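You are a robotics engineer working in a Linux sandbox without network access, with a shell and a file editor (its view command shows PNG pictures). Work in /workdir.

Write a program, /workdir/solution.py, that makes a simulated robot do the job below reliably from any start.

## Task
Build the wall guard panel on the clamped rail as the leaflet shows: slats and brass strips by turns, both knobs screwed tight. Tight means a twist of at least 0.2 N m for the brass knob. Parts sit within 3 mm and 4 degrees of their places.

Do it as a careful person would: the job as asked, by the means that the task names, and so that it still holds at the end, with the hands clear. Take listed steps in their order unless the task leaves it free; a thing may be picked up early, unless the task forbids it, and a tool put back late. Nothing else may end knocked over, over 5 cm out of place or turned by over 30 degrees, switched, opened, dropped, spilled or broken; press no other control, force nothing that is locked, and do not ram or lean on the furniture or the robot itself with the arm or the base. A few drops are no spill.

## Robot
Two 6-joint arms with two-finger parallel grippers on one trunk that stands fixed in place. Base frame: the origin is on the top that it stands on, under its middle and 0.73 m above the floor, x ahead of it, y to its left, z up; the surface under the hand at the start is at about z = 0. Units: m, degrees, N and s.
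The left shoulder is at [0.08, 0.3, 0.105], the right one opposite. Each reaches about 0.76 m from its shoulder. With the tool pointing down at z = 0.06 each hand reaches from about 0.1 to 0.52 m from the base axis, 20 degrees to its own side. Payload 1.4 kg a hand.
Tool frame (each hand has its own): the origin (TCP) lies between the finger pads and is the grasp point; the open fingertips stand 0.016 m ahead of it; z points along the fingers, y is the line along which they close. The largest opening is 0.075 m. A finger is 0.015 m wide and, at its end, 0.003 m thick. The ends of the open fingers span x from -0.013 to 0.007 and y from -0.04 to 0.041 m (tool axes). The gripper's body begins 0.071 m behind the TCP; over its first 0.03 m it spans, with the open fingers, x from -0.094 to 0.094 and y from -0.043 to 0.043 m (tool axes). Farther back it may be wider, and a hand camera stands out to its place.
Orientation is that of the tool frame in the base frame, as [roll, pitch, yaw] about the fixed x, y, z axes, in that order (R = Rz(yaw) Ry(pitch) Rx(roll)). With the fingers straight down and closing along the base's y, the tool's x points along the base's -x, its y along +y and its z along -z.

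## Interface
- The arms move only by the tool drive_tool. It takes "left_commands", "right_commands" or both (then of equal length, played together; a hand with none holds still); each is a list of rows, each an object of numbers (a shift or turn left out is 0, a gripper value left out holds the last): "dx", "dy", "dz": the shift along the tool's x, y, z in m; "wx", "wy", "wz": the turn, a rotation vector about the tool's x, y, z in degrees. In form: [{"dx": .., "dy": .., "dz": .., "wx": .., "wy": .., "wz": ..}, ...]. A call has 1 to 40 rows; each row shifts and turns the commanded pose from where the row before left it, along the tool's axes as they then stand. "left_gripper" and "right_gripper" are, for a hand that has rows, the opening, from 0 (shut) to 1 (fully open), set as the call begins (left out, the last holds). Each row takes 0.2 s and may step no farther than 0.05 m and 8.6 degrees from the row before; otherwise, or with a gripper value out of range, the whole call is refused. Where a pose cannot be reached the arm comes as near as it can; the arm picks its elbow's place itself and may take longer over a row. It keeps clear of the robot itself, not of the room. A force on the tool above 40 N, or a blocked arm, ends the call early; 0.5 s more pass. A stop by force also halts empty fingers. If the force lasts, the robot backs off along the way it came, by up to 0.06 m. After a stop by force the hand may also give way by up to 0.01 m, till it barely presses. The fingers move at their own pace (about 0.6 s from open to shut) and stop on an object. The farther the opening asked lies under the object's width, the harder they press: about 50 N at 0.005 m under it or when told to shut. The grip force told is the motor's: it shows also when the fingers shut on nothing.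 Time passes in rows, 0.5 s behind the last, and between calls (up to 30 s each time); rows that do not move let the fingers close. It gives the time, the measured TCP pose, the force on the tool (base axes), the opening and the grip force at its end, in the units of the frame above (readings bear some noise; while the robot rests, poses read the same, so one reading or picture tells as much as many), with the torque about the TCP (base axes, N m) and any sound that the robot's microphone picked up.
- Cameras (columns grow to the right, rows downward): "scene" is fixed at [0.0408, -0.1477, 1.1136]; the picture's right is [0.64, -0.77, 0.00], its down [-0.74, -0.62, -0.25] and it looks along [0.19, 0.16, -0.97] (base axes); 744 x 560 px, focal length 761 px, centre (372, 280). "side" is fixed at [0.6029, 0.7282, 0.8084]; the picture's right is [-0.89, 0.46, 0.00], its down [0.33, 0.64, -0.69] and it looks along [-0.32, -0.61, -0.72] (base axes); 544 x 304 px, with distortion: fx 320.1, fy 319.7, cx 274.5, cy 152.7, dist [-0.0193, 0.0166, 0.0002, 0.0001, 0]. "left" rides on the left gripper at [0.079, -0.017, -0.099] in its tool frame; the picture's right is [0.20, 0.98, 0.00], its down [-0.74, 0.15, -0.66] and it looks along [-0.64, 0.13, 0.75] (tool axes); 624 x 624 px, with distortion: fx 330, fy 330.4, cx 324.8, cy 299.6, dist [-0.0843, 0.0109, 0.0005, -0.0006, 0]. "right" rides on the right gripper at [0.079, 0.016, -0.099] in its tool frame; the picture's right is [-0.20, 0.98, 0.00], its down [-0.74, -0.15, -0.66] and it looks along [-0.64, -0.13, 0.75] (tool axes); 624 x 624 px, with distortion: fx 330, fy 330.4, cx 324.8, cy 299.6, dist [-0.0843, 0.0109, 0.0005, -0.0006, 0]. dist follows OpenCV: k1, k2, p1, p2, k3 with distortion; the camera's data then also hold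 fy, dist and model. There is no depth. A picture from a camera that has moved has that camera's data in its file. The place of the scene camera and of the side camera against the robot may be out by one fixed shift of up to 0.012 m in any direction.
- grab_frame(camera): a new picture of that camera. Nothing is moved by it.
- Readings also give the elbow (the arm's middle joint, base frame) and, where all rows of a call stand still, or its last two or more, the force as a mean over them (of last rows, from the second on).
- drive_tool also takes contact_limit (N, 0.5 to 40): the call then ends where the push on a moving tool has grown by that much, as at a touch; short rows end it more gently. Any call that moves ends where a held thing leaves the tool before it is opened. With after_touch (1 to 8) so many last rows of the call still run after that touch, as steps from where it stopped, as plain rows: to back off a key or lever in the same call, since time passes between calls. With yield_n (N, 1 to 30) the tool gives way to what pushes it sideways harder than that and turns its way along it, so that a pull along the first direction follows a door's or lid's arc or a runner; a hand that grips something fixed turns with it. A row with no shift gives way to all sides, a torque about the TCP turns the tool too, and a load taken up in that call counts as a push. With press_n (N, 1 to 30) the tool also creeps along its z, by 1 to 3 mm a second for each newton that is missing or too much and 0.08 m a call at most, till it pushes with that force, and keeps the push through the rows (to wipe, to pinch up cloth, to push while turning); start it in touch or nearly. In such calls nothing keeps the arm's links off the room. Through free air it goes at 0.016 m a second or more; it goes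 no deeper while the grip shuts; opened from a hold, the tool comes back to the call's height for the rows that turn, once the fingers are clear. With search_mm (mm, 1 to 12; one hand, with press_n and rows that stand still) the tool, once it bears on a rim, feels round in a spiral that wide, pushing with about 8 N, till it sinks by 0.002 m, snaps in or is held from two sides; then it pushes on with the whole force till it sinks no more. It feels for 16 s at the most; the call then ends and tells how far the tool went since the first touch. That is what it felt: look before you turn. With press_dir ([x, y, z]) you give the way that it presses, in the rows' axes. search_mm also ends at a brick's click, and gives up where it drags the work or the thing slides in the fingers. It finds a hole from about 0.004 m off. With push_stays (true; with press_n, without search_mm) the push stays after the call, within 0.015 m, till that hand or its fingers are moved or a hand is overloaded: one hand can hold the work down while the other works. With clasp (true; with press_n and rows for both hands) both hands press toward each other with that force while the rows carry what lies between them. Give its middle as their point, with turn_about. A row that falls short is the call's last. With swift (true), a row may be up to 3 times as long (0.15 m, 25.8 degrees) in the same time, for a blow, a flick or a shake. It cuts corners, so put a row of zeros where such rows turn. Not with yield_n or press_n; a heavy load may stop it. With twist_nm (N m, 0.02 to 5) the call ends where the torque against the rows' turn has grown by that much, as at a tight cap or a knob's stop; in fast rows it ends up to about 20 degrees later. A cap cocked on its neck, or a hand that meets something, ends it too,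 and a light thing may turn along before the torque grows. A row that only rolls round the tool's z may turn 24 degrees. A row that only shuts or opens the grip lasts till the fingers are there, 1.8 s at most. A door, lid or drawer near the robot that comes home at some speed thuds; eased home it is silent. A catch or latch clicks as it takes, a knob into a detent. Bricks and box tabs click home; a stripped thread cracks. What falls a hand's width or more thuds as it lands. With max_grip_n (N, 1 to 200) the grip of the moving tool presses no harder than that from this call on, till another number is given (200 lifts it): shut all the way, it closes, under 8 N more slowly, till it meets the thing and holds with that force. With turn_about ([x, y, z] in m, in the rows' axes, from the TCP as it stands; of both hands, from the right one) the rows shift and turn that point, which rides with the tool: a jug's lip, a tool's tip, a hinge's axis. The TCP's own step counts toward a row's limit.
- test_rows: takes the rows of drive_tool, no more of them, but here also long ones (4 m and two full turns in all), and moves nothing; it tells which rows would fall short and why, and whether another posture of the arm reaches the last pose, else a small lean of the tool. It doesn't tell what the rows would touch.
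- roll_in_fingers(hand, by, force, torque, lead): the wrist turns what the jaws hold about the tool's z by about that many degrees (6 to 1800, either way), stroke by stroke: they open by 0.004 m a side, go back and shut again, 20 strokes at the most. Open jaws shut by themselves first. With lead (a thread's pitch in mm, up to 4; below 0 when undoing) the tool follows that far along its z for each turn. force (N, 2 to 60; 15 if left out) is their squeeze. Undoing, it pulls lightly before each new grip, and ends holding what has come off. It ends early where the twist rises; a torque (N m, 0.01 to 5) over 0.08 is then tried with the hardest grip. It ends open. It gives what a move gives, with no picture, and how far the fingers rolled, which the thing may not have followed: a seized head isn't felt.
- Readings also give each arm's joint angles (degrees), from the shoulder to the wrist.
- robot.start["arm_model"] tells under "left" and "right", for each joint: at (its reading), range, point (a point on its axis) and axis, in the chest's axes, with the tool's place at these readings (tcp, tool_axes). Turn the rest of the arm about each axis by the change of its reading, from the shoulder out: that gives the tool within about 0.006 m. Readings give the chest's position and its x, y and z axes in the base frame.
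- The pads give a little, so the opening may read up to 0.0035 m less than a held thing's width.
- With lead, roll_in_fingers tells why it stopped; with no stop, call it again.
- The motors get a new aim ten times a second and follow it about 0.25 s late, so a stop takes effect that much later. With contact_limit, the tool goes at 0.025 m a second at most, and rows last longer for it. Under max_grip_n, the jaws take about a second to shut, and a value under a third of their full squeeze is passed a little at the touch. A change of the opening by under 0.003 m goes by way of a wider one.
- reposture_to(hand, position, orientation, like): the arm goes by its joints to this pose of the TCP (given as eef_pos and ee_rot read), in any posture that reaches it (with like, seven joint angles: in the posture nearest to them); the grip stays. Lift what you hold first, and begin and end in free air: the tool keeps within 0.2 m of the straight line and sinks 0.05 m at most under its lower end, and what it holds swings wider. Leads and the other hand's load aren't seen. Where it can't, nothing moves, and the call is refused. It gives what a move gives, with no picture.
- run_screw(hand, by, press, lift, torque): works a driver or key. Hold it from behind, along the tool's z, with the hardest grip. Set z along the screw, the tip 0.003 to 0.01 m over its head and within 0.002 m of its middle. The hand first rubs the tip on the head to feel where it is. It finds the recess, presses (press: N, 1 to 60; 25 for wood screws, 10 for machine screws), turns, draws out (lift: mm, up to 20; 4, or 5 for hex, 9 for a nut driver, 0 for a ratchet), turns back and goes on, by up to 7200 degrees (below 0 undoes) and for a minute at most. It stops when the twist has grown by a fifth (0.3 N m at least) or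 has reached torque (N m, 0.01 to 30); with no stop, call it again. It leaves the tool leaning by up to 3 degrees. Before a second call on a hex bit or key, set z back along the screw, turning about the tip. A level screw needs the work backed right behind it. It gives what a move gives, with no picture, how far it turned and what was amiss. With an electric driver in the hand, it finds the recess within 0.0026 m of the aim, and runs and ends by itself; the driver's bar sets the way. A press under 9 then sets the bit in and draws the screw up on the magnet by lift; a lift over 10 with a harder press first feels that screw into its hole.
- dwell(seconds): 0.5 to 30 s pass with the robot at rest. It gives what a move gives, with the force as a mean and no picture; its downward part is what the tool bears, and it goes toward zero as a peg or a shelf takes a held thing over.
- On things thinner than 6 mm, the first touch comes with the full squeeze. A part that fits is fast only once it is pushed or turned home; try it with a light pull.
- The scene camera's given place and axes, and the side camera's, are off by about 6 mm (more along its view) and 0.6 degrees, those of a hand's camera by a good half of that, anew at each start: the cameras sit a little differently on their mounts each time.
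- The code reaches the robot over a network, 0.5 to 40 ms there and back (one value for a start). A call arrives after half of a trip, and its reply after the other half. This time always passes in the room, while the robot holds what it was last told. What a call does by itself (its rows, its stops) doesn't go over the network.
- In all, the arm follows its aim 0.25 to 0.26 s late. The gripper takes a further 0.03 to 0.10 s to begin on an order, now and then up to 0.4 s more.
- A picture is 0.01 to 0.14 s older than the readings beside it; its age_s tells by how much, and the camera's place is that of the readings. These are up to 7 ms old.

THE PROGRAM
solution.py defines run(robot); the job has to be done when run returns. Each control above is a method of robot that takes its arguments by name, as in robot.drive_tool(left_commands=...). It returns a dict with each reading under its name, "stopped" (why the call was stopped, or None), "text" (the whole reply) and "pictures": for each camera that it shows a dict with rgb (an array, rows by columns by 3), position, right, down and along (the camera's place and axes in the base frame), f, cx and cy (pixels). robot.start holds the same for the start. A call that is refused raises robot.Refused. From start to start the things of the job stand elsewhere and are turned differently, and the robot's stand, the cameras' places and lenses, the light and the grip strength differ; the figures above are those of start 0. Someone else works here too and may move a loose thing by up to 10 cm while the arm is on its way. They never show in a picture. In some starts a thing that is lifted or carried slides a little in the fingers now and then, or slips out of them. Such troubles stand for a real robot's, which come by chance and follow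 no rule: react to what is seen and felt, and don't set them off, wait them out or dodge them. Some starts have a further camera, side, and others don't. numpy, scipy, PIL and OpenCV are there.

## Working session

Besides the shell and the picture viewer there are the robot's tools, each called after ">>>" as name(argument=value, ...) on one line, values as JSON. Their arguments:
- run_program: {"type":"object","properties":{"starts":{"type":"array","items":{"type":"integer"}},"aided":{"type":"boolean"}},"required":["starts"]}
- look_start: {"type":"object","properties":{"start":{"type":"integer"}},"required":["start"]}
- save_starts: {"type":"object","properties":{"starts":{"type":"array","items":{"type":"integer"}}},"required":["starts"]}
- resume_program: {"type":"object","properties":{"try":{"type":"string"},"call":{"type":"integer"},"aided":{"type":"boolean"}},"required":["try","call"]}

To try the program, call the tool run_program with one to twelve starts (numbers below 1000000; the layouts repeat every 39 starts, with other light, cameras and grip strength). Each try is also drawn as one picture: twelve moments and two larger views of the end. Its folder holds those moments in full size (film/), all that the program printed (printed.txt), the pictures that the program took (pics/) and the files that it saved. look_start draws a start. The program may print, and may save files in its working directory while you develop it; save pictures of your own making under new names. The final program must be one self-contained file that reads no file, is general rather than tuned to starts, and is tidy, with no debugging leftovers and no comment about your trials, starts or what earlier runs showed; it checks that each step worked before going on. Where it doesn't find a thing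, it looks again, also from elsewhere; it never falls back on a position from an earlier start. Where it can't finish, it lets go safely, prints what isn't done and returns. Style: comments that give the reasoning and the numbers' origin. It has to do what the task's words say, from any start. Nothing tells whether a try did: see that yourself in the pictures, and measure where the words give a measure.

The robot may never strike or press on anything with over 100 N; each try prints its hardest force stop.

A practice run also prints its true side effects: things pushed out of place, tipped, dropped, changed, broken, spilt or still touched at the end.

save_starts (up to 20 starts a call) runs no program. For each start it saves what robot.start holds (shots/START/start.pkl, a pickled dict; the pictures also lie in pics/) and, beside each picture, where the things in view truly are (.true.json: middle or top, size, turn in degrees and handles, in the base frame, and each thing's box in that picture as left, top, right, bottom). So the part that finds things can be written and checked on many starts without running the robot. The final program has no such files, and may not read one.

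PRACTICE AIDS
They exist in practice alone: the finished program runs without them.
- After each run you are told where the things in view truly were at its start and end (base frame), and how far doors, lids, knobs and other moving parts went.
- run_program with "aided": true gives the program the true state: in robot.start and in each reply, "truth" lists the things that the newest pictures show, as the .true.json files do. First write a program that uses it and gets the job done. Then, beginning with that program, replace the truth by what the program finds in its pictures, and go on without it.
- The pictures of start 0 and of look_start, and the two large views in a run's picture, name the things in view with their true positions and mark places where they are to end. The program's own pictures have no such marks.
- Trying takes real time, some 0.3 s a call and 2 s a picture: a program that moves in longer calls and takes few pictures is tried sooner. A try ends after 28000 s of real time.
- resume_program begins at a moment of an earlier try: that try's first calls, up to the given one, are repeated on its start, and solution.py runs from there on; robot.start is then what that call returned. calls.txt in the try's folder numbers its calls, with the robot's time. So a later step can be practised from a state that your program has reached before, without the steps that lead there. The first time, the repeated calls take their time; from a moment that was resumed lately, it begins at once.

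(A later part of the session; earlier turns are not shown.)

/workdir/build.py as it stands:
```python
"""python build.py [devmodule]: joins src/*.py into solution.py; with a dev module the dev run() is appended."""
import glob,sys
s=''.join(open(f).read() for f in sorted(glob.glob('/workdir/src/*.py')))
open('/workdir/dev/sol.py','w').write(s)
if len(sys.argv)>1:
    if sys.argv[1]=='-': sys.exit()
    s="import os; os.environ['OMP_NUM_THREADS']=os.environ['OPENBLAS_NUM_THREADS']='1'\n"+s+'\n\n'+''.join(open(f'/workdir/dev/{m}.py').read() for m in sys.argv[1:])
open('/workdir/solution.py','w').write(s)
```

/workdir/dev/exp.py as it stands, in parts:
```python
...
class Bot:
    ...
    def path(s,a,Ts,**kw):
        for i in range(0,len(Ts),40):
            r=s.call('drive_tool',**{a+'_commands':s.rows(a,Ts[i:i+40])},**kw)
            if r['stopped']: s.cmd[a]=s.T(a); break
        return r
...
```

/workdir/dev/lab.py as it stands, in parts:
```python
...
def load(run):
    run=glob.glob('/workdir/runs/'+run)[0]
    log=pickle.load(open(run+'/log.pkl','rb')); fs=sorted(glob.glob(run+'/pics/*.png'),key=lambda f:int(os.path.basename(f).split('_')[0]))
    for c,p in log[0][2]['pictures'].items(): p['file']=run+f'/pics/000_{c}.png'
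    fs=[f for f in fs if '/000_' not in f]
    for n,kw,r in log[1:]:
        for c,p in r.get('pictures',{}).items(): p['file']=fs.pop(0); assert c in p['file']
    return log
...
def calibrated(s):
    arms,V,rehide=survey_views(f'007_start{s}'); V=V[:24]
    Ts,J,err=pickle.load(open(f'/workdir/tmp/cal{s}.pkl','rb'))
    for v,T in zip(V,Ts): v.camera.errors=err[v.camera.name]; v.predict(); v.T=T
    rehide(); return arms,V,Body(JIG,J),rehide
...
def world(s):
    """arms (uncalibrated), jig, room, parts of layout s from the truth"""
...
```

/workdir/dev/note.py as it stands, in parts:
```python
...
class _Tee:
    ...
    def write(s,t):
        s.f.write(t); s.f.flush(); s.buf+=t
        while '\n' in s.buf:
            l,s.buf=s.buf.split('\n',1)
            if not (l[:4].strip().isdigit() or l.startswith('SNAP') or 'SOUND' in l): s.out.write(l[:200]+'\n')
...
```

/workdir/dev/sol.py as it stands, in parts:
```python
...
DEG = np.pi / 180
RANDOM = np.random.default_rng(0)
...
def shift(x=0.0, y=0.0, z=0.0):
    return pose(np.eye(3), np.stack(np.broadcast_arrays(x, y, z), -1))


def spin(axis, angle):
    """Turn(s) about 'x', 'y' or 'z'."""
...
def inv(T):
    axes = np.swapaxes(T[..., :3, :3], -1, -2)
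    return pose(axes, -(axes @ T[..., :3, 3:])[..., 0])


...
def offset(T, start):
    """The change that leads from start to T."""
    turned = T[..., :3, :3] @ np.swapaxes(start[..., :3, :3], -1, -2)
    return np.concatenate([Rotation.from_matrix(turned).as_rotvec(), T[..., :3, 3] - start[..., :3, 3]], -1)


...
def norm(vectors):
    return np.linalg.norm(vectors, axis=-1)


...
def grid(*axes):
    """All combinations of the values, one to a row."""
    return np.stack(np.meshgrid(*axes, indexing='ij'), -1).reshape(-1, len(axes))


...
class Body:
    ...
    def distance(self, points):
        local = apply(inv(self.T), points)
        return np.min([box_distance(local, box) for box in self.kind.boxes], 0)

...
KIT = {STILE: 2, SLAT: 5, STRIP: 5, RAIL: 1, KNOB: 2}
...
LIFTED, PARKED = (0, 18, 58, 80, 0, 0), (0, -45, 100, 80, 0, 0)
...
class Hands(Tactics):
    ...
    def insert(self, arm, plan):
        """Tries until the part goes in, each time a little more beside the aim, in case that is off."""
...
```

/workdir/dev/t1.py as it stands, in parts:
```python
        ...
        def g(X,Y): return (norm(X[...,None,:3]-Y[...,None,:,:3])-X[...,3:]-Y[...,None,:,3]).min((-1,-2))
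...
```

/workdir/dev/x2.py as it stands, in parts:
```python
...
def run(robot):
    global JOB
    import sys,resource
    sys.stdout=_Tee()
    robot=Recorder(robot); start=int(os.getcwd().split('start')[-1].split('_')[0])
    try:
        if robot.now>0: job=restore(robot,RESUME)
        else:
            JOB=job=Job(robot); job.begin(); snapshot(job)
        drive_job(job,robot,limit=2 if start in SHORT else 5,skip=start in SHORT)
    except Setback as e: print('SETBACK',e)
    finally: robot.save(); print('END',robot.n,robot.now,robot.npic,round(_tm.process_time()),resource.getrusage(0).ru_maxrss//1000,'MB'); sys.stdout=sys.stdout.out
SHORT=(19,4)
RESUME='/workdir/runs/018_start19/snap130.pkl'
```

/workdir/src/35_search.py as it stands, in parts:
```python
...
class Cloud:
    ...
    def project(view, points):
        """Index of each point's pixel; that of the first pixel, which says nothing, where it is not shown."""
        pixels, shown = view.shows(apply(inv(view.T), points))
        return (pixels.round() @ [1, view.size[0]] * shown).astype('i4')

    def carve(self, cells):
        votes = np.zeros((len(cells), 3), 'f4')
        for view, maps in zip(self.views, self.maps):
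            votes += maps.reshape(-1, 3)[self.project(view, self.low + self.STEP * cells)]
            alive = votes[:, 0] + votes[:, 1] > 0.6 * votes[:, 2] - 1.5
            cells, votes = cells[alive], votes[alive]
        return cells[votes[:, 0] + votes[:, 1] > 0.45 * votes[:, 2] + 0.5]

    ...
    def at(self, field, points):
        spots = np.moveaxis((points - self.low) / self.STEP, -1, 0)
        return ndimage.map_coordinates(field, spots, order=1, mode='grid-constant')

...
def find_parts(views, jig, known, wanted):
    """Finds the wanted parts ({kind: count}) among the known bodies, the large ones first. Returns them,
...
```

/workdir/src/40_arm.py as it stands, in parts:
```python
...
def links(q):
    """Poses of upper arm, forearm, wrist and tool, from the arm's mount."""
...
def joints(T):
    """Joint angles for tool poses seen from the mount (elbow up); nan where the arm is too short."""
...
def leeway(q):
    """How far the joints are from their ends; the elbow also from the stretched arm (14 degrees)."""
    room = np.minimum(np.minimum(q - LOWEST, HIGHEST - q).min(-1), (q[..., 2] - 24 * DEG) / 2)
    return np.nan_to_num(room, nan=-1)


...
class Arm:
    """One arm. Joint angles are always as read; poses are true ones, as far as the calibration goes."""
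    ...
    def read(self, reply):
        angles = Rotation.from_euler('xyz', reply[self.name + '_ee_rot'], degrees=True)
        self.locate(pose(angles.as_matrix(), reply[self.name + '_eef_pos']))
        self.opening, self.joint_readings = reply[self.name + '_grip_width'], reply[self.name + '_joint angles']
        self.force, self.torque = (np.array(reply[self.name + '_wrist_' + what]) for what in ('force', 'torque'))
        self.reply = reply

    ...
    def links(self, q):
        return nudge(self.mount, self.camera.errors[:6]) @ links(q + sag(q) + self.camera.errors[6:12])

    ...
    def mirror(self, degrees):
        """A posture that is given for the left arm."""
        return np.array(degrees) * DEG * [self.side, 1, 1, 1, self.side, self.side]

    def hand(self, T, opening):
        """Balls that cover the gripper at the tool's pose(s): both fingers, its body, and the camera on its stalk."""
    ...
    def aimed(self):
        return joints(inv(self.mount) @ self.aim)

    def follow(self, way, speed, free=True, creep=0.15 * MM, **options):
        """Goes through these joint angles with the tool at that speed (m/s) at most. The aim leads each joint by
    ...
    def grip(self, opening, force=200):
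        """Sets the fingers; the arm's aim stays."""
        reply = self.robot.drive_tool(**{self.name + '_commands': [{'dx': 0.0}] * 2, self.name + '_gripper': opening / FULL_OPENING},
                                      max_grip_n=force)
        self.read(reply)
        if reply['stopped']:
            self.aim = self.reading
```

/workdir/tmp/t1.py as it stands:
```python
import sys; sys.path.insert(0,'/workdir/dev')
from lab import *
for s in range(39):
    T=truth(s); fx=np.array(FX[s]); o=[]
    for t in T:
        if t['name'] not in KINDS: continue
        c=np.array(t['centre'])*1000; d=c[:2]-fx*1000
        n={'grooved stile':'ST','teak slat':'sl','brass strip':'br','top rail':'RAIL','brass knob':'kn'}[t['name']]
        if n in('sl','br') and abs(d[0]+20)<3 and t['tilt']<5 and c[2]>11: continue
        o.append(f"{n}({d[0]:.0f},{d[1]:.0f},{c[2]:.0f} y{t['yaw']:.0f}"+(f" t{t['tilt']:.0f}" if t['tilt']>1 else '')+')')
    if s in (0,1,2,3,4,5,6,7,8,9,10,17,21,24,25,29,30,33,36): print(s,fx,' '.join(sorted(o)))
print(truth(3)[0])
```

View /workdir/runs/018_start19/n0136_take.jpg

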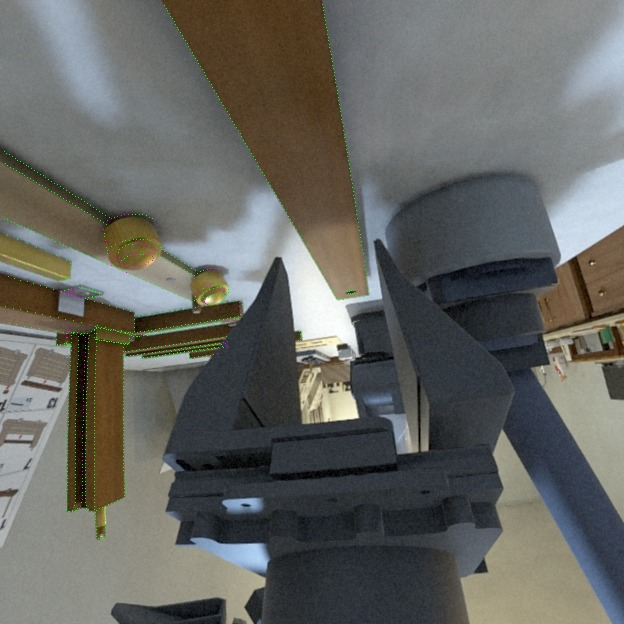

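```bash
cd /workdir; cat dev/t1.py; python - <<'EOF'
import pickle
P=pickle.load(open('runs/017_start19/probe.pkl','rb')); print(type(P),len(P)); print(P[0] if isinstance(P,list) else P.keys())
EOF
python - <<'EOF'
import sys; sys.path.insert(0,'/workdir/dev')
from lab import *
# nearest parts to the mast over all layouts
for s in range(39):
    B=world(s)[3]; d=[(b.distance(np.array([[0,0,.01]]))[0],b.kind.name) for b in B]; d.sort()
    if d[0][0]<.11: print(s,[(round(a*1000),n) for a,n in d[:3] if a<.11],end='; ')
EOF
```

```text
def run(robot):
    import pickle,re
    arms=[Arm(robot,n) for n in('left','right')]
    for a in arms: a.follow([a.mirror(LIFTED),a.mirror(PARKED)],.3)
    a=arms[1]; out=[]
    def row(A,B): return dict(zip(('wx','wy','wz','dx','dy','dz'),(offset(inv(A)@B,np.eye(4))/[DEG,DEG,DEG,1,1,1]).tolist()))
    def gaps(q,other):
        B=a.balls(q,a.opening); hand,upper=B[...,ARM_COUNT::2,:],B[...,:len(ARM_BALLS[0]),:]
        def g(X,Y): return (norm(X[...,None,:3]-Y[...,None,:,:3])-X[...,3:]-Y[...,None,:,3]).min((-1,-2))
        return np.stack([g(B[...,::2,:],MAST_BALLS),g(hand,COLUMN_BALLS),g(hand,upper),g(B[...,::2,:],other[::2])],-1)
    for phase in range(3):
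        if phase==1: arms[0].follow([np.array([-45,5,70,70,10,-40])*DEG],.3)
        if phase==2: arms[0].follow([np.array([-55,15,70,20,50,60])*DEG],.3); a.grip(.012)
        other=arms[0].balls()
        for cat in ([0,1,2],[3],[0,3])[phase]:
            n=0
            for _ in range(300):
                Q=RANDOM.uniform(np.array([-110,-80,32,-80,-80,-112])*DEG,np.array([120,80,172,84,80,112])*DEG,(40,6))
                G=gaps(Q,other); z=a.tool(Q)[:,2,3]
                for q in Q[(G[:,cat]<-.005)&(G[:,cat]>-.03)&(z>.01)&(z<.4)]:
                    W=np.linspace(a.aimed(),q,100); g=gaps(W,other); m=g.min(1)
                    if m[0]<.05: m=np.where(np.arange(100)<5,1,m)
                    k=np.argmax(m<.05); e=np.argmax(m<-.005)
                    if k<6 or g[e].argmin()!=cat: continue
                    W=np.r_[np.linspace(W[0],W[k-1],9)[:-1],np.linspace(W[k-1],W[min(e+3,99)],33)]
                    T=a.mount@links(W)[:,3]
                    try: r=robot.test_rows(right_commands=[row(A,B) for A,B in zip(T,T[1:])])
                    except robot.Refused as x: continue
                    out.append((cat,W,gaps(W,other),a.opening,arms[0].q,r['text'])); n+=1
                    if n>=70: break
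                if n>=70: break
    pickle.dump(out,open('probe.pkl','wb')); print(len(out))
<class 'list'> 360
(0, array([[-1.91986218e-03, -7.88539756e-01,  1.74829631e+00,
         1.39329634e+00,  2.48129547e-03, -2.96705973e-03],
       [ 1.07953637e-01, -6.97849887e-01,  1.83247904e+00,
         1.27180420e+00, -1.06846118e-01,  5.47804152e-02],
       [ 2.17827136e-01, -6.07160018e-01,  1.91666177e+00,
         1.15031206e+00, -2.16173532e-01,  1.12527890e-01],
       [ 3.27700636e-01, -5.16470149e-01,  2.00084451e+00,
         1.02881992e+00, -3.25500945e-01,  1.70275365e-01],
       [ 4.37574135e-01, -4.25780280e-01,  2.08502724e+00,
         9.07327780e-01, -4.34828359e-01,  2.28022840e-01],
       [ 5.47447634e-01, -3.35090411e-01,  2.16920997e+00,
         7.85835639e-01, -5.44155772e-01,  2.85770315e-01],
       [ 6.57321134e-01, -2.44400542e-01,  2.25339270e+00,
         6.64343498e-01, -6.53483186e-01,  3.43517790e-01],
       [ 7.67194633e-01, -1.53710673e-01,  2.33757543e+00,
         5.42851358e-01, -7.62810600e-01,  4.01265265e-01],
       [ 8.77068132e-01, -6.30208037e-02,  2.42175816e+00,
         4.21359217e-01, -8.72138013e-01,  4.59012740e-01],
       [ 8.82762795e-01, -5.83204142e-02,  2.42612129e+00,
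         4.15062369e-01, -8.77804373e-01,  4.62005749e-01],
       [ 8.88457458e-01, -5.36200246e-02,  2.43048442e+00,
         4.08765520e-01, -8.83470733e-01,  4.64998758e-01],
       [ 8.94152122e-01, -4.89196351e-02,  2.43484755e+00,
         4.02468671e-01, -8.89137093e-01,  4.67991768e-01],
       [ 8.99846785e-01, -4.42192455e-02,  2.43921068e+00,
         3.96171822e-01, -8.94803453e-01,  4.70984777e-01],
       [ 9.05541448e-01, -3.95188560e-02,  2.44357381e+00,
         3.89874974e-01, -9.00469812e-01,  4.73977786e-01],
       [ 9.11236111e-01, -3.48184664e-02,  2.44793694e+00,
         3.83578125e-01, -9.06136172e-01,  4.76970796e-01],
       [ 9.16930774e-01, -3.01180769e-02,  2.45230007e+00,
         3.77281276e-01, -9.11802532e-01,  4.79963805e-01],
       [ 9.22625437e-01, -2.54176873e-02,  2.45666320e+00,
         3.70984427e-01, -9.17468892e-01,  4.82956815e-01],
       [ 9.28320100e-01, -2.07172978e-02,  2.46102633e+00,
         3.64687579e-01, -9.23135252e-01,  4.85949824e-01],
       [ 9.34014763e-01, -1.60169082e-02,  2.46538945e+00,
         3.58390730e-01, -9.28801612e-01,  4.88942833e-01],
       [ 9.39709426e-01, -1.13165187e-02,  2.46975258e+00,
         3.52093881e-01, -9.34467972e-01,  4.91935843e-01],
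       [ 9.45404089e-01, -6.61612910e-03,  2.47411571e+00,
         3.45797032e-01, -9.40134331e-01,  4.94928852e-01],
       [ 9.51098752e-01, -1.91573955e-03,  2.47847884e+00,
         3.39500184e-01, -9.45800691e-01,  4.97921861e-01],
       [ 9.56793415e-01,  2.78465001e-03,  2.48284197e+00,
         3.33203335e-01, -9.51467051e-01,  5.00914871e-01],
       [ 9.62488078e-01,  7.48503956e-03,  2.48720510e+00,
         3.26906486e-01, -9.57133411e-01,  5.03907880e-01],
       [ 9.68182742e-01,  1.21854291e-02,  2.49156823e+00,
         3.20609637e-01, -9.62799771e-01,  5.06900890e-01],
       [ 9.73877405e-01,  1.68858187e-02,  2.49593136e+00,
         3.14312789e-01, -9.68466131e-01,  5.09893899e-01],
       [ 9.79572068e-01,  2.15862082e-02,  2.50029449e+00,
         3.08015940e-01, -9.74132491e-01,  5.12886908e-01],
       [ 9.85266731e-01,  2.62865978e-02,  2.50465762e+00,
         3.01719091e-01, -9.79798850e-01,  5.15879918e-01],
       [ 9.90961394e-01,  3.09869873e-02,  2.50902075e+00,
         2.95422242e-01, -9.85465210e-01,  5.18872927e-01],
       [ 9.96656057e-01,  3.56873769e-02,  2.51338388e+00,
         2.89125394e-01, -9.91131570e-01,  5.21865936e-01],
       [ 1.00235072e+00,  4.03877664e-02,  2.51774701e+00,
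         2.82828545e-01, -9.96797930e-01,  5.24858946e-01],
       [ 1.00804538e+00,  4.50881560e-02,  2.52211014e+00,
         2.76531696e-01, -1.00246429e+00,  5.27851955e-01],
       [ 1.01374005e+00,  4.97885455e-02,  2.52647327e+00,
         2.70234847e-01, -1.00813065e+00,  5.30844965e-01],
       [ 1.01943471e+00,  5.44889351e-02,  2.53083640e+00,
         2.63937999e-01, -1.01379701e+00,  5.33837974e-01],
       [ 1.02512937e+00,  5.91893247e-02,  2.53519952e+00,
         2.57641150e-01, -1.01946337e+00,  5.36830983e-01],
       [ 1.03082404e+00,  6.38897142e-02,  2.53956265e+00,
         2.51344301e-01, -1.02512973e+00,  5.39823993e-01],
       [ 1.03651870e+00,  6.85901038e-02,  2.54392578e+00,
         2.45047452e-01, -1.03079609e+00,  5.42817002e-01],
       [ 1.04221336e+00,  7.32904933e-02,  2.54828891e+00,
         2.38750604e-01, -1.03646245e+00,  5.45810011e-01],
       [ 1.04790802e+00,  7.79908829e-02,  2.55265204e+00,
         2.32453755e-01, -1.04212881e+00,  5.48803021e-01],
       [ 1.05360269e+00,  8.26912724e-02,  2.55701517e+00,
         2.26156906e-01, -1.04779517e+00,  5.51796030e-01],
       [ 1.05929735e+00,  8.73916620e-02,  2.56137830e+00,
         2.19860057e-01, -1.05346153e+00,  5.54789039e-01]]), array([[ 2.24609768e-01,  1.30089742e-01,  6.74747408e-02,
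         4.74928074e-01],
       [ 2.28838758e-01,  1.23136875e-01,  7.69246450e-02,
         4.46890784e-01],
       [ 2.24639599e-01,  1.19885070e-01,  8.44482061e-02,
         4.15794123e-01],
       [ 2.08808005e-01,  1.18708576e-01,  9.18768707e-02,
         3.84024800e-01],
       [ 1.89758913e-01,  1.18474081e-01,  9.72588971e-02,
         3.52756159e-01],
       [ 1.68559990e-01,  1.17986109e-01,  9.98579201e-02,
         3.24487771e-01],
       [ 1.40399150e-01,  1.16289995e-01,  1.00890758e-01,
         2.99135540e-01],
       [ 9.71378158e-02,  1.12695732e-01,  9.96781487e-02,
         2.69413241e-01],
       [ 5.17369089e-02,  1.06760493e-01,  9.58274733e-02,
         2.54866998e-01],
       [ 4.94735306e-02,  1.06383975e-01,  9.55520780e-02,
         2.54612286e-01],
       [ 4.70615918e-02,  1.06000503e-01,  9.52691127e-02,
         2.54408660e-01],
       [ 4.45410708e-02,  1.05610061e-01,  9.49785714e-02,
         2.54256198e-01],
       [ 4.20259187e-02,  1.05212636e-01,  9.46804495e-02,
         2.54154942e-01],
       [ 3.95170181e-02,  1.04808213e-01,  9.43747436e-02,
         2.54104895e-01],
       [ 3.70153604e-02,  1.04396783e-01,  9.40614516e-02,
         2.54106028e-01],
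       [ 3.45220666e-02,  1.03978335e-01,  9.37405728e-02,
         2.54158272e-01],
       [ 3.20384111e-02,  1.03552860e-01,  9.34121079e-02,
         2.54261524e-01],
       [ 2.95658527e-02,  1.03120350e-01,  9.30760586e-02,
         2.54415645e-01],
       [ 2.71060713e-02,  1.02680798e-01,  9.27324282e-02,
         2.54620458e-01],
       [ 2.46610150e-02,  1.02234201e-01,  9.23812210e-02,
         2.54875755e-01],
       [ 2.22329572e-02,  1.01780554e-01,  9.20224428e-02,
         2.55181290e-01],
       [ 1.98245698e-02,  1.01319855e-01,  9.16561005e-02,
         2.55536785e-01],
       [ 1.74390144e-02,  1.00852102e-01,  9.12822023e-02,
         2.55869570e-01],
       [ 1.50800582e-02,  1.00377296e-01,  9.09007578e-02,
         2.56192421e-01],
       [ 1.27522211e-02,  9.98954375e-02,  9.05117775e-02,
         2.56564161e-01],
       [ 1.04609622e-02,  9.94065292e-02,  9.01152734e-02,
         2.56984470e-01],
       [ 8.21291692e-03,  9.89105747e-02,  8.97112587e-02,
         2.57452999e-01],
       [ 6.01619705e-03,  9.84075791e-02,  8.92997478e-02,
         2.57127954e-01],
       [ 3.88076530e-03,  9.78975485e-02,  8.88807563e-02,
         2.56762281e-01],
       [ 1.81889527e-03,  9.73804903e-02,  8.84543010e-02,
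         2.56439945e-01],
       [-1.54283705e-04,  9.68564130e-02,  8.80203999e-02,
         2.56161075e-01],
       [-2.02018067e-03,  9.63253265e-02,  8.75790722e-02,
         2.55925772e-01],
       [-3.75614788e-03,  9.57872417e-02,  8.71303385e-02,
         2.55734111e-01],
       [-5.33505384e-03,  9.52421709e-02,  8.66742203e-02,
         2.55586138e-01],
       [-6.72530984e-03,  9.46901275e-02,  8.62107405e-02,
         2.55481875e-01],
       [-7.89177973e-03,  9.41311259e-02,  8.57399231e-02,
         2.55421316e-01],
       [-8.79806339e-03,  9.35651821e-02,  8.52617933e-02,
         2.55404426e-01],
       [-9.41042719e-03,  9.29923129e-02,  8.47763776e-02,
         2.55431147e-01],
       [-9.70298086e-03,  9.24125366e-02,  8.42837036e-02,
         2.55501391e-01],
       [-1.01877270e-02,  9.18258724e-02,  8.37838002e-02,
         2.55615043e-01],
       [-1.04573766e-02,  9.12323410e-02,  8.32766972e-02,
         2.55771964e-01]]), 0.0749, array([ 0.02342338, -0.78454801,  1.7432086 ,  1.40117233,  0.01721839,
        0.0190991 ]), "right hand would fall short: row 29, 30, 31, 32, 33, 34, 35, 36, 37, 38, 39, 40 (row 29: the arm would meet the robot's body; short by 0.004 m and 1.0 degrees; no clear posture reaches the last pose from here)")
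11 [(97, 'top rail')]; 12 [(107, 'top rail')]; 14 [(63, 'top rail')]; 18 [(103, 'top rail')]; 19 [(67, 'top rail')]; 22 [(104, 'top rail')]; 24 [(73, 'stile')]; 
```

View /workdir/start0/pics/000_side.png

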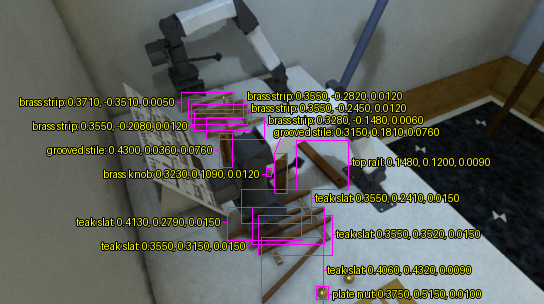

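```bash
cd /workdir; cat src/30_vision.py src/35_search.py; free -m
```

```text
# --------------------------------------------------------------------------------------- vision

def camera_pose(picture):
    axes = np.array([picture['right'], picture['down'], picture['along']]).T
    return pose(Rotation.from_matrix(axes).as_matrix(), picture['position'])


class Camera:
    """A fixed camera. Its errors (here: of its pose) are learnt from the pictures."""

    def __init__(self, name, picture):
        self.name, self.given = name, camera_pose(picture)
        self.errors = np.zeros(6)
        self.doubt = spread(0.8 * DEG, 12 * MM)     # the data sheet's 0.6 degrees, 6 and 12 mm

    def scatter(self, slopes):
        """Covariance of a picture's pose about what a perfect calibration would say."""
        return spread(0.01 * DEG, 0.1 * MM)

    def locate(self, given, errors):
        """Where the camera truly is when its place is given so."""
        return nudge(given, errors)


class View:
    """A picture and the pose that it was taken from."""

    def __init__(self, camera, picture, robot_balls=None):
        self.camera, self.rgb, self.given = camera, picture['rgb'], camera_pose(picture)
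        self.size = np.array(self.rgb.shape[1::-1])
        self.focal = np.array([picture['f'], picture.get('fy', picture['f'])])
        self.centre = np.array([picture['cx'], picture['cy']]) - 0.5
        self.dist = np.array(picture.get('dist', np.zeros(5)), float)
        self.predict()
        self.T = self.expected
        self.hide(robot_balls)

    def predict(self):
        """The pose that the calibration expects, and how it depends on the camera's errors."""
        errors = self.camera.errors
        self.expected = self.camera.locate(self.given, errors)
        self.slopes = np.array([offset(self.camera.locate(self.given, errors + step), self.expected)
                                for step in 1e-5 * np.eye(len(errors))]).T / 1e-5

    def hide(self, balls):
        """Depth map (at a quarter of the size) of the robot, which is given as balls x, y, z, radius."""
        self.robot_depth = np.full(self.size[::-1] // 4 + 1, 9, 'f4')
        if balls is None:
            return
        centres = apply(inv(self.T), balls[:, :3])
        first = unit(np.cross(centres, [0.3, 1, 0]))
        second = unit(np.cross(centres, first))
        angles = np.linspace(0, 2 * np.pi, 10, endpoint=False)[:, None, None]
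        rims = centres + (balls[:, 3:] + MM) * 1.05 * (np.cos(angles) * first + np.sin(angles) * second)
        outlines = np.clip(self.pixel(rims) / 4, -999, 999).astype(np.int32)
        for k in np.argsort(-centres[:, 2]):
            if centres[k, 2] > max(0.02, 0.5 * norm(centres[k]) - balls[k, 3]) and rims[:, k, 2].min() > 0:
                cv2.fillConvexPoly(self.robot_depth, outlines[:, k].copy(), centres[k, 2])

    def pixel(self, points):
        """Pixels of points in the camera's frame."""
        xy = points[..., :2] / np.maximum(points[..., 2:], MM)
        x, y, (k1, k2, p1, p2) = xy[..., 0], xy[..., 1], self.dist[:4]
        r2 = np.minimum(x * x + y * y, 3)
        skew = np.stack([2 * p1 * x * y + p2 * (r2 + 2 * x * x), p1 * (r2 + 2 * y * y) + 2 * p2 * x * y], -1)
        return (xy * (1 + k1 * r2 + k2 * r2 * r2)[..., None] + skew) * self.focal + self.centre

    def shows(self, points):
        """Pixels of points in the camera's frame, and which are in the picture and not behind the robot."""
        pixels = self.pixel(points)
        inner = np.clip(pixels, 3, self.size - 4)
        cell = inner.astype(int) // 4
        depth = points[..., 2]
        return pixels, (inner == pixels).all(-1) & (depth > 0.02) & (depth < self.robot_depth[cell[..., 1], cell[..., 0]])


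def cast(view, bodies, xy):
    """Follows rays (x/z, y/z) to the bodies or the table: depth, material, normal and body (-1: table)."""
    rays = np.c_[xy, np.ones(len(xy))]
    depth = view.T[2, 3] / np.maximum(-rays @ view.T[2, :3], 0.01)
    material, owner = np.full(len(rays), PLAIN), np.full(len(rays), -1)
    normal = np.tile([0, 0, 1.0], (len(rays), 1))

    def passing(among, corners):
        if corners[:, 2].min() < 5 * MM:
            return among if corners[:, 2].max() > 5 * MM else among[:0]
        flat, x, y = corners[:, :2] / corners[:, 2:], xy[among, 0], xy[among, 1]
        low, high = flat.min(0), flat.max(0)
        return among[(x > low[0]) & (x < high[0]) & (y > low[1]) & (y < high[1])]

    for k, body in enumerate(bodies):
        seen = inv(view.T) @ body.T
        near, eye = passing(np.arange(len(rays)), apply(seen, body.kind.corners)), inv(seen)
        for piece in body.kind.pieces if len(near) else ():
            i = passing(near, apply(seen, piece.corners))
            if len(i):
                reach, facing = piece.hit(eye[:3, 3], rays[i] @ seen[:3, :3])
                first = reach < depth[i]
                i = i[first]
                depth[i], material[i], owner[i] = reach[first], piece.material, k
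                normal[i] = facing[first] @ body.T[:3, :3].T
    return depth, material, normal, owner


class Edges:
    """Points on those edges of the wanted bodies that a view should show, a few pixels apart."""

    def __init__(self, view, wanted, bodies, spacing=4):
        to_camera, eye = inv(view.T), view.T[None, :3, 3]
        lines, owner = [], []
        for body in wanted:
            origin = apply(inv(body.T), eye)[0]
            lines.append(apply(to_camera @ body.T, np.concatenate([p.outline(origin) for p in body.kind.pieces])))
            owner.append(np.full(len(lines[-1]), bodies.index(body)))
        lines, owner = np.concatenate(lines), np.concatenate(owner)

        depth = np.maximum(lines[..., 2], 0.03)
        length = norm(np.diff(lines[..., :2] / depth[..., None], axis=1)[:, 0]) * view.focal[0]
        count = np.where(length > 1.5, np.clip(np.round(length / spacing), 1, 200), 0).astype(int)
        line = np.repeat(np.arange(len(lines)), count)
        share = (np.arange(len(line)) - (np.cumsum(count) - count)[line] + 0.5) / count[line]
        share = share * depth[line, 0] / (share * depth[line, 0] + (1 - share) * depth[line, 1])
        along = lines[line, 1] - lines[line, 0]
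        points = lines[line, 0] + share[:, None] * along
        pixels, shown = view.shows(points)
        points, along, pixels, owner = points[shown], along[shown], pixels[shown], owner[line[shown]]

        # A ray to either side tells whether the edge is hidden, and what differs across it.
        xy = points[:, :2] / points[:, 2:]
        aside = unit((along[:, :2] - xy * along[:, 2:])[:, ::-1] * [-1, 1]) * 0.8 / view.focal[0]
        depth, material, normal, met = (a.reshape(2, len(xy), *a.shape[1:])
                                        for a in cast(view, bodies, np.r_[xy - aside, xy + aside]))
        slack = 0.5 * MM + 4 * points[:, 2] / view.focal[0]
        keep = (depth.min(0) > points[:, 2] - slack) & ((met == owner) & (np.abs(depth - points[:, 2]) < slack)).any(0)
        keep &= ((material[0] != material[1]) | ((normal[0] * normal[1]).sum(1) < 0.8) | (met[0] != met[1])
                 | (np.abs(depth[0] - depth[1]) > 2 * slack))
        points, along = points[keep], along[keep]

        self.view, self.owner, self.pixels = view, owner[keep], pixels[keep]
        self.points = apply(view.T, points)
        self.warmer = np.sign(WARMTH[material[1]] - WARMTH[material[0]])[keep]    # the more coloured side
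        self.across = unit((view.pixel(points + 1e-3 * along) - self.pixels)[:, ::-1] * [-1, 1])
        self.gain = np.stack([((view.pixel(points + step) - self.pixels) * self.across).sum(1)
                              for step in 1e-5 * np.eye(3)], 1) @ view.T[:3, :3].T / 1e-5

    def slopes(self, origin):
        """Pixels across the edges for a change of the points' pose about the origin(s)."""
        return np.c_[np.cross(self.points - origin, self.gain), self.gain]

    def likeness(self, moves, blur):
        """For each of many rigid moves of the points: how well the outlines then follow the change of colour."""
        colour = cv2.resize(self.view.rgb, None, fx=0.5, fy=0.5, interpolation=cv2.INTER_AREA).astype('f4')
        tint = cv2.GaussianBlur((colour[..., 0] - colour[..., 2]) / (colour.mean(2) + 12), (0, 0), blur / 2)
        rise = np.dstack([cv2.Sobel(tint, -1, 1, 0), cv2.Sobel(tint, -1, 0, 1)]) * blur / 4
        used = self.warmer != 0
        if not used.any():
            return np.zeros(len(moves))
        spots = self.view.pixel(apply(inv(self.view.T) @ moves, self.points[used])) / 2 - 0.25
        rise = cv2.remap(rise, np.clip(spots, -9, 9999).astype('f4'), None, cv2.INTER_LINEAR)
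        return np.tanh((rise * self.across[used]).sum(-1) * self.warmer[used] * 3).sum(1)

    def strength(self, reach):
        """How much the picture looks like these edges, at every half pixel up to reach to both sides."""
        image = cv2.GaussianBlur(self.view.rgb.astype('f4'), (0, 0), 0.7)
        steps = np.arange(-reach - 1, reach + 1.1, 0.5)
        spots = (self.pixels[:, None] + steps[:, None] * self.across[:, None]).astype('f4')
        along = (1.5 * self.across[:, None, ::-1] * [1, -1]).astype('f4')
        colour = sum(cv2.remap(image, spots + k * along, None, cv2.INTER_LINEAR, borderMode=cv2.BORDER_REPLICATE)
                     for k in (-1, 0, 1)) / 3
        red, green, blue = colour[..., 0], colour[..., 1], colour[..., 2]
        light = (red + green + blue) / 3 + 12        # the 12 keeps the grain of dark places down
        level = cv2.blur(light, (9, 1))[:, 2:-2]
        bright, warm, hue, tint = (a[:, 4:] - a[:, :-4] for a in
                                   (light, red - blue, green - (red + blue) / 2, (red - blue) / light))
        coloured = warm ** 2 + 2 * hue ** 2
        # An outline against the table must get warmer towards the part; a shadow's edge does not.
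        outline = np.sqrt(bright ** 2 / 4 + coloured) * np.clip(self.warmer[:, None] * tint / 0.08, 0, 1)
        return np.where(self.warmer[:, None] != 0, outline, 0.8 * np.sqrt(bright ** 2 + coloured)) / level

    def candidates(self, reach):
        """For each point, the five best edges in the picture: their distance in pixels and their weight."""
        if not len(self.pixels):
            return np.zeros((0, 5)), np.zeros((0, 5))
        strength = self.strength(reach)
        before, here, after = strength[:, :-2], strength[:, 1:-1], strength[:, 2:]
        peak = (here > before) & (here >= after) & (here > 0.035)
        place = (np.arange(1, strength.shape[1] - 1) / 2 - reach
                 + peak * (before - after) / 4 / np.minimum(before - 2 * here + after, -1e-6))
        weight = peak * here / (here + 0.12) * np.sqrt(here / (strength.max(1, keepdims=True) + 1e-6))
        best = np.argsort(-weight, 1)[:, :5]
        return np.take_along_axis(place, best, 1), np.take_along_axis(weight, best, 1)


def views_doubt(views):
    """Joint covariance of the views' poses: views of one camera share its calibration errors."""
    shared = np.block([[a.slopes @ a.camera.doubt @ b.slopes.T if a.camera is b.camera else np.zeros((6, 6))
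                        for b in views] for a in views])
    return shared + linalg.block_diag(*[view.camera.scatter(view.slopes) for view in views])


def align(views, loose, bodies, reaches, marks=(), steady=False):
    """Moves the loose bodies ({body: covariance of its pose}) and, unless steady, the views until edges
    and pictures agree. Marks are bodies that stay put and help to place the views. Each round looks
    so many pixels to both sides. Returns the covariance of the result, views first."""
    moving = list(views) + list(loose)
    anchors = np.array([view.T if steady else view.expected for view in views] + [body.T for body in loose])
    prior = linalg.block_diag(1e12 * np.eye(6 * len(views)) if steady else np.linalg.inv(views_doubt(views)),
                              *[np.linalg.inv(doubt) for doubt in loose.values()])
    slots = np.array([moving.index(body) if body in loose else -1 for body in bodies])
    origins = np.array([body.T[:3, 3] for body in bodies])
    for reach in reaches:
        values, columns, found = [], [], []
        for k, view in enumerate(views):
            edges = Edges(view, list(loose) + list(marks), bodies)
            slot = slots[edges.owner, None]
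            values.append(np.c_[-edges.slopes(view.T[:3, 3]), edges.slopes(origins[edges.owner]) * (slot >= 0)])
            columns.append(np.c_[np.full_like(slot, 6 * k) + np.arange(6), 6 * np.maximum(slot, 0) + np.arange(6)])
            found.append(edges.candidates(reach))
        place, weight = (np.concatenate(a) for a in zip(*found))
        slopes = sparse.csr_matrix((np.concatenate(values).ravel(), np.concatenate(columns).ravel(),
                                    12 * np.arange(len(place) + 1)), (len(place), len(prior)))
        moved, change = offset(np.array([m.T for m in moving]), anchors).ravel(), np.zeros(len(prior))
        # Each point is drawn to its candidates by how near they are, with a pull that narrows step by step.
        for width in np.geomspace(0.45 * reach, max(0.5, 0.1 * reach), 8):
            miss = place - (slopes @ change)[:, None]
            pull = weight * np.exp(-0.5 * (miss / width) ** 2)
            scale = 1 / (pull.sum(1) + 0.2) / (1 + width ** 2) / 3      # neighbours err alike: a third each
            normal = prior + (slopes.T @ sparse.diags(scale * pull.sum(1)) @ slopes).toarray()
            change += np.linalg.solve(normal, slopes.T @ (scale * (pull * miss).sum(1)) - prior @ (moved + change))
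        for thing, step in zip(moving, change.reshape(-1, 6)):
            thing.T = nudge(thing.T, step)
    return np.linalg.inv(normal)


def learn(views, left_over=None):
    """Puts the aligned views' departure from their expected poses down to the cameras' errors. Given the
    covariance that the alignment left over, the calibration also becomes that much surer."""
    doubt = views_doubt(views)
    surprise = np.concatenate([offset(view.T, view.expected) for view in views])
    for camera in {view.camera for view in views}:
        slopes = np.concatenate([view.slopes if view.camera is camera else np.zeros((6, len(camera.errors)))
                                 for view in views])
        gain = np.linalg.solve(doubt, slopes @ camera.doubt).T
        camera.errors = camera.errors + gain @ surprise
        if left_over is not None:
            camera.doubt = camera.doubt - gain @ (doubt - left_over[:len(doubt), :len(doubt)]) @ gain.T
    for view in views:
        view.predict()


def climb(score, doubt, blurs, count=600):
    """Cross-entropy search for the best scoring change, starting from draws with the given covariance."""
    best = np.zeros(len(doubt))
    for blur in blurs:
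        draws = RANDOM.multivariate_normal(best, doubt, count, method='cholesky')
        elite = draws[np.argsort(-score(draws, blur))[:count // 12]]
        best, doubt = elite.mean(0), 0.8 * np.cov(elite.T) + 0.3 * doubt
    return best


def find_jig(views):
    """Tries the clamped rail all over the part of the table that both arms reach."""
    jig = Body(JIG, shift(0.38, -0.04))
    edges = [Edges(view, [jig], [jig], spacing=8) for view in views]
    places = grid(np.arange(0.25, 0.52, 0.006), np.arange(-0.26, 0.22, 0.006), np.array([-4, 0, 4]) * DEG)
    poses = shift(places[:, 0], places[:, 1]) @ spin('z', places[:, 2])
    scores = np.concatenate([sum(e.likeness(some @ inv(jig.T), 3) for e in edges) for some in np.array_split(poses, 10)])
    jig.T = poses[scores.argmax()]
    return jig


def aim_roughly(views, jig):
    """Brings the views of one uncalibrated camera near enough to their true poses for align to take over.
    All of them share the same few errors, so a chance match in one of them does not win."""
    edges = [Edges(view, [jig], [jig], spacing=10) for view in views]
    doubt = views[0].camera.doubt.copy()
    doubt[3:5, 3:5] += np.eye(2) * (10 * MM) ** 2        # the rail's place is as yet only roughly known

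    def score(errors, blur):
        return sum(e.likeness(e.view.T @ inv(nudge(e.view.expected, errors @ e.view.slopes.T)), blur) for e in edges)

    errors = climb(score, doubt, np.geomspace(9, 2.5, 12))
    for view in views:
        view.T = nudge(view.expected, view.slopes @ errors)


# -------------------------------------------------------------------------------- finding parts

def colour_maps(view, jig):
    """For each pixel: how surely it is teak, how surely brass, and whether it counts."""
    image = cv2.GaussianBlur(view.rgb.astype('f4'), (0, 0), 0.8) + 1
    # The bare table makes up the greyer half of what lies around the rail, and gives the colour cast.
    table = grid(np.arange(-0.35, 0.1, 0.01), np.arange(-0.44, 0.44, 0.01), [0])
    pixels, shown = view.shows(apply(inv(view.T) @ jig.T, table))
    if shown.sum() > 50:
        samples = image[tuple(pixels[shown].round().astype(int).T[::-1])]
        samples = samples / samples.mean(1, keepdims=True)
        tint = samples[:, 0] - samples[:, 2]
        image /= np.median(samples[tint <= np.percentile(tint, 70)], 0)
    red, green, blue = np.moveaxis(image / (image.mean(2, keepdims=True) + 12), 2, 0)
    # Table, paper and the tan racks have a hue of 0 +- 0.012 on this scale, teak -0.075 and brass +0.11.
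    hue = green - (red + blue) / 2 - 0.055 * (red - blue)
    coloured = np.clip((red - blue - 0.1) / 0.25, 0, 1)
    maps = np.dstack([coloured * np.clip((-hue - 0.01) / 0.03, 0, 1), coloured * np.clip((hue - 0.015) / 0.04, 0, 1),
                      np.ones_like(hue)])
    maps[0, 0] = 0
    return maps


class Cloud:
    """The space over the bench as cubes; those that look like teak or brass from every side are filled."""

    STEP = 3 * MM

    def __init__(self, views, jig):
        self.views, self.maps = views, [colour_maps(view, jig) for view in views]
        self.low = jig.T[:3, 3] + [-0.42, -0.47, self.STEP / 2]
        self.shape = (np.array([0.72, 0.98, 0.21]) / self.STEP).astype(int)
        cells = np.indices(self.shape, 'i2').reshape(3, -1).T
        self.cells = np.concatenate([self.carve(some) for some in np.array_split(cells, 30)])
        self.points = self.low + self.STEP * self.cells
        self.spots = [self.project(view, self.points) for view in views]
        self.free = np.ones(len(self.cells), bool)
        self.filled, brass = self.vote()
        self.shares = {TEAK: 1 - brass, BRASS: brass}

    @staticmethod
    def project(view, points):
        """Index of each point's pixel; that of the first pixel, which says nothing, where it is not shown."""
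        pixels, shown = view.shows(apply(inv(view.T), points))
        return (pixels.round() @ [1, view.size[0]] * shown).astype('i4')

    def carve(self, cells):
        votes = np.zeros((len(cells), 3), 'f4')
        for view, maps in zip(self.views, self.maps):
            votes += maps.reshape(-1, 3)[self.project(view, self.low + self.STEP * cells)]
            alive = votes[:, 0] + votes[:, 1] > 0.6 * votes[:, 2] - 1.5
            cells, votes = cells[alive], votes[alive]
        return cells[votes[:, 0] + votes[:, 1] > 0.45 * votes[:, 2] + 0.5]

    def vote(self):
        """How surely each cube is filled, and how surely with brass."""
        teak, brass, seen = sum(maps.reshape(-1, 3)[spots] for maps, spots in zip(self.maps, self.spots)).T
        return (np.clip(((teak + brass) / (seen + 0.8) - 0.45) / 0.35, 0, 1),
                np.clip(2 * brass / (teak + brass + 1e-6) - 0.5, 0, 1))

    def remove(self, body):
        """Empties the body's place; the pixels that it covers now speak less for anything else."""
        self.free &= body.distance(self.points) > 2.5 * MM
        for view, maps in zip(self.views, self.maps):
            for piece in body.kind.pieces:
                corners = apply(inv(view.T) @ body.T, piece.corners)
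                if piece.material in (TEAK, BRASS) and corners[:, 2].min() > 0.02:
                    outline = cv2.convexHull(view.pixel(corners).clip(-3000, 3000).round().astype('i4'))
                    cv2.fillConvexPoly(maps, outline, 0)
                    cv2.polylines(maps, [outline], True, 0, 3)

    def field(self, material, but):
        """The cubes' filling with this material, but for the places of some bodies."""
        filled = (0.6 * self.filled + 0.4 * self.vote()[0]) * self.free * self.shares[material]
        for body in but:
            filled *= body.distance(self.points) > 2.5 * MM
        field = np.zeros(self.shape, 'f4')
        field[tuple(self.cells.T)] = filled
        return field

    def at(self, field, points):
        spots = np.moveaxis((points - self.low) / self.STEP, -1, 0)
        return ndimage.map_coordinates(field, spots, order=1, mode='grid-constant')

    def fit(self, field, kind, poses):
        """How well the kind's inside is filled at these poses, and a shell around it empty."""
        inside = grid(*[np.linspace(-1, 1, 16 if half > 0.05 else 3) * (half - 2.5 * MM) for half in kind.half])
        shell = np.concatenate([np.where(np.arange(3) == axis, side * (kind.half + 4 * MM), inside)
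                                [side * inside[:, axis] > kind.half[axis] - 3 * MM] for axis in range(3) for side in (1, -1)])
        ends = shell[np.abs(shell).max(1) > kind.half.max() + MM]
        filling = [self.at(field, apply(poses, points)).mean(-1) for points in (inside, shell, ends)]
        return filling[0] - 0.4 * filling[1] - 0.15 * filling[2]

    def best(self, kind, but):
        """The pose at which the kind fits the cloud best, or None."""
        field = self.field(kind.material, but)
        core = ndimage.uniform_filter(field, int(2 * kind.half.min() / self.STEP) - 1)
        filled = self.points[core[tuple(self.cells.T)] > 0.5]
        if len(filled) < 20:
            return None
        if kind is KNOB:
            # The nuts of the neighbouring job look alike; they stand 0.48 m to the left of the rail.
            places = filled[RANDOM.integers(len(filled), size=6000)]
            places[:, 1] = np.minimum(places[:, 1], self.low[1] + 0.47 + 0.4)
            poses = pose(np.eye(3), places)
        else:
            # Two filled cubes nearly a part's length apart propose its axis.
            a, b = filled[RANDOM.integers(len(filled), size=(2, 600000))]
            apart = np.abs(norm(b - a) / kind.half.max() - 1.75) < 0.25
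            a, b = a[apart], b[apart]
            if not len(a):
                return None
            joined = self.at(core, np.linspace(a, b, 12)).mean(0)
            a, b = (ends[np.argsort(-joined)[:150]] for ends in (a, b))
            axis = unit(b - a)
            level = unit(np.cross([1e-6, 0, 1], axis))
            poses = pose(np.stack([axis, level, np.cross(axis, level)], -1), (a + b) / 2)
            rolls = spin('x', np.arange(0, 180, 22.5) * DEG) @ spin('y', 90 * DEG) if kind is STILE else spin('x', np.r_[0, 90 * DEG])
            poses = (poses[:, None] @ rolls).reshape(-1, 4, 4)
        start = poses[self.fit(field, kind, poses).argmax()]
        doubt = Body(kind, start).doubt(3 * MM, 0.1 * kind.half.clip(0.02))
        T = nudge(start, climb(lambda draws, _: self.fit(field, kind, nudge(start, draws)), doubt, range(8), 150))
        return T if self.fit(field, kind, T) > 0.25 else None


def agreement(views, body, bodies):
    """The share of the body's edges that the views do show, of those that they should. The ends of a bar
    count by themselves as well, since its long edges look the same wherever it lies along them."""
    shown, ends = [], []
    for view in views:
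        edges = Edges(view, [body], bodies)
        place, weight = edges.candidates(3)
        shown.append(np.minimum((weight * np.exp(-0.5 * place ** 2)).max(1, initial=0) / 0.2, 1))
        ends.append(np.abs(unit(edges.gain) @ body.T[:3, 0]) * body.kind.half[0] > 0.04)
    shown, ends = np.concatenate(shown), np.concatenate(ends)
    body.detail = f'{shown.sum() / (len(shown) + 10):.2f}/{len(shown)} e{shown[ends].sum() / max(ends.sum(), 1):.2f}/{ends.sum()}'
    return min(shown.sum() / (len(shown) + 10), 0.3 + (shown[ends].sum() + 5) / (ends.sum() + 5))


def guesses(kind, T):
    """The ways in which a part can rest that the cloud cannot tell apart."""
    if kind is KNOB:
        return [pose(np.eye(3), T[:3, 3])]
    if kind is STILE:
        if abs(T[2, 2]) > 0.97:
            T = shift(T[0, 3], T[1, 3], np.clip(T[2, 3], 0.076, 0.082) if T[2, 3] < 0.095 else T[2, 3])
        return T @ spin('z', np.arange(0, 360, 30) * DEG)
    level = unit(np.cross([1e-6, 0, 1], T[:3, 0]))
    upright = pose(np.stack([T[:3, 0], level, np.cross(T[:3, 0], level)], -1), T[:3, 3])
    return [upright, upright @ spin('x', 90 * DEG)]


def settle(views, body, bodies, poses):
    """Aligns the body from each of these poses and leaves it at the best. Returns whether it is really there."""
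    views = sorted(views, key=lambda view: -len(Edges(view, [body], bodies).points))[:10]
    results = []
    for T in poses:
        body.T = T
        align(views, {body: body.doubt(3 * MM, 3 * MM)}, bodies, (8, 5, 3), steady=True)
        results.append((agreement(views, body, bodies), body.T))
    # A strip looks much the same upright and flat, and most stand upright; the grip will tell.
    favour = np.r_[0.05 * (body.kind is STRIP), np.zeros(len(results) - 1)]
    share, T = results[np.argmax(favour + [share for share, _ in results])]
    body.all=[round(float(r[0]),2) for r in results]
    body.T = T if share > 0.72 else poses[0]
    return share > 0.72


def find_parts(views, jig, known, wanted):
    """Finds the wanted parts ({kind: count}) among the known bodies, the large ones first. Returns them,
    and the places that looked like a missing part but whose edges did not bear that out."""
    cloud, found, doubtful = Cloud(views, jig), [], []
    for body in known:
        cloud.remove(body)
    for kind in (RAIL, STILE, SLAT, STRIP, KNOB):
        missing, rejected = wanted.get(kind, 0), []
        while missing and len(rejected) < 4 and (T := cloud.best(kind, rejected)) is not None:
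            body = Body(kind, T)
            if settle(views, body, known + found + [body], guesses(kind, T)):
                cloud.remove(body)
                found.append(body)
                missing -= 1
            else:
                rejected.append(Body(kind, T))
        doubtful += rejected[:missing]
    return found, doubtful
               total        used        free      shared  buff/cache   available
Mem:            3984         328        3366          13         513        3656
Swap:              0           0           0
```

```bash
cd /workdir; python - <<'EOF'
def sub(f,a,b,n=1):
    s=open(f).read(); assert s.count(a)>=1,(f,a); open(f,'w').write(s.replace(a,b) if n==0 else s.replace(a,b,n))
f='src/35_search.py'
sub(f,'''how surely brass, and whether it counts."""''','''how surely brass, and whether it counts, each from 0 to 255."""''')
sub(f,'''    maps[0, 0] = 0
    return maps
''','''    maps[0, 0] = 0
    return (255 * maps).astype('u1')
''')
sub(f,'''        cells = np.indices(self.shape, 'i2').reshape(3, -1).T
        self.cells = np.concatenate([self.carve(some) for some in np.array_split(cells, 30)])
''','''        self.cells = np.concatenate([self.carve(grid(slab, *map(np.arange, self.shape[1:])))
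                                     for slab in np.array_split(np.arange(self.shape[0]), 60)])
''')
sub(f,'''            votes += maps.reshape(-1, 3)[self.project(view, self.low + self.STEP * cells)]
''','''            votes += maps.reshape(-1, 3)[self.project(view, self.low + self.STEP * cells)] / 255
''')
sub(f,'''sum(maps.reshape(-1, 3)[spots] for''','''sum(maps.reshape(-1, 3)[spots] / 255 for''')
sub(f,'''            a, b = filled[RANDOM.integers(len(filled), size=(2, 600000))]
            apart = np.abs(norm(b - a) / kind.half.max() - 1.75) < 0.25
            a, b = a[apart], b[apart]
            if not len(a):
                return None
            joined = self.at(core, np.linspace(a, b, 12)).mean(0)
''','''            a, b = filled.astype('f4')[RANDOM.integers(len(filled), size=(2, 600000))]
            apart = np.abs(norm(b - a) / kind.half.max() - 1.75) < 0.25
            a, b = a[apart], b[apart]
            if not len(a):
                return None
            joined = sum(self.at(core, a + share * (b - a)) for share in np.linspace(0, 1, 12))
''')
open('dev/t1.py','w').write('''_run=run
def run(robot):
    if not os.getcwd().endswith('start58'): return _run(robot)
    import pickle,re
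    arms=[Arm(robot,n) for n in('left','right')]
    for a in arms: a.follow([a.mirror(LIFTED),a.mirror(PARKED)],.3)
    a=arms[1]; out=[]
    def row(A,B): return dict(zip(('wx','wy','wz','dx','dy','dz'),(offset(inv(A)@B,np.eye(4))/[DEG,DEG,DEG,1,1,1]).tolist()))
    a.follow([joints(inv(a.mount)@shift(.2,-.1,.2)@spin('y',165*DEG))],.2)
    for opening in (.075,.04,.02):
        a.grip(opening); n=0
        while n<200:
            az=RANDOM.uniform(-80,40)*DEG; z=RANDOM.uniform(.015,.06) if RANDOM.random()<.7 else RANDOM.uniform(.06,.2)
            R=spin('z',RANDOM.uniform(0,7))@spin('y',np.pi-RANDOM.uniform(0,60)*DEG)@spin('z',RANDOM.uniform(0,7))
            r=np.arange(.25,.02,-.002); T=shift(r*np.cos(az),r*np.sin(az),z)@R
            B=a.hand(T,opening); g=(norm(B[...,:2])-B[...,3]-np.where(B[...,2]-B[...,3]<.07,.06,.035)).min(1)
            k=np.argmax(g<.02); T=T[k:k+32]; q=joints(inv(a.mount)@T)
            if g[k]>.02 or k==0 or len(T)<25 or leeway(q).min()<2*DEG or (B[0,:,2]-B[0,:,3]).min()<0: continue
            W=np.r_[np.linspace(a.aimed(),q[0],9)[:-1],q]; T=a.mount@links(W)[:,3]
            try: r=robot.test_rows(right_commands=[row(A,B) for A,B in zip(T,T[1:])])
            except robot.Refused as x: continue
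            out.append((W,opening,r['text'])); n+=1
    pickle.dump(out,open('probe.pkl','wb')); print(len(out))
''')
EOF
python build.py rec note x2 t1; cat > tmp/g3.py <<'EOF'
import sys; sys.path.insert(0,'/workdir/dev')
from lab import *
import resource
print(resource.getrusage(0).ru_maxrss//1000)
arms,V,jig,re=calibrated(36); print(resource.getrusage(0).ru_maxrss//1000); t=time.time()
f,d=find_parts(V,jig,[jig],dict(KIT)); print(len(f),len(d),time.time()-t,resource.getrusage(0).ru_maxrss//1000)
EOF
python tmp/g3.py
```

```text
199
199
15 0 27.644797325134277 278
```

```bash
cd /workdir; sed -i 's/drive_job(job,robot,limit=2 if start in SHORT else 5,skip=start in SHORT)/drive_job(job,robot,lambda step:step[0] is KNOB and start not in SHORT,limit=2 if start in SHORT else 3,skip=start in SHORT)/; s/^SHORT=(19,4)/SHORT=(38,4)/' dev/x2.py; python build.py rec note x2 t1
```

```text
(no output)
```

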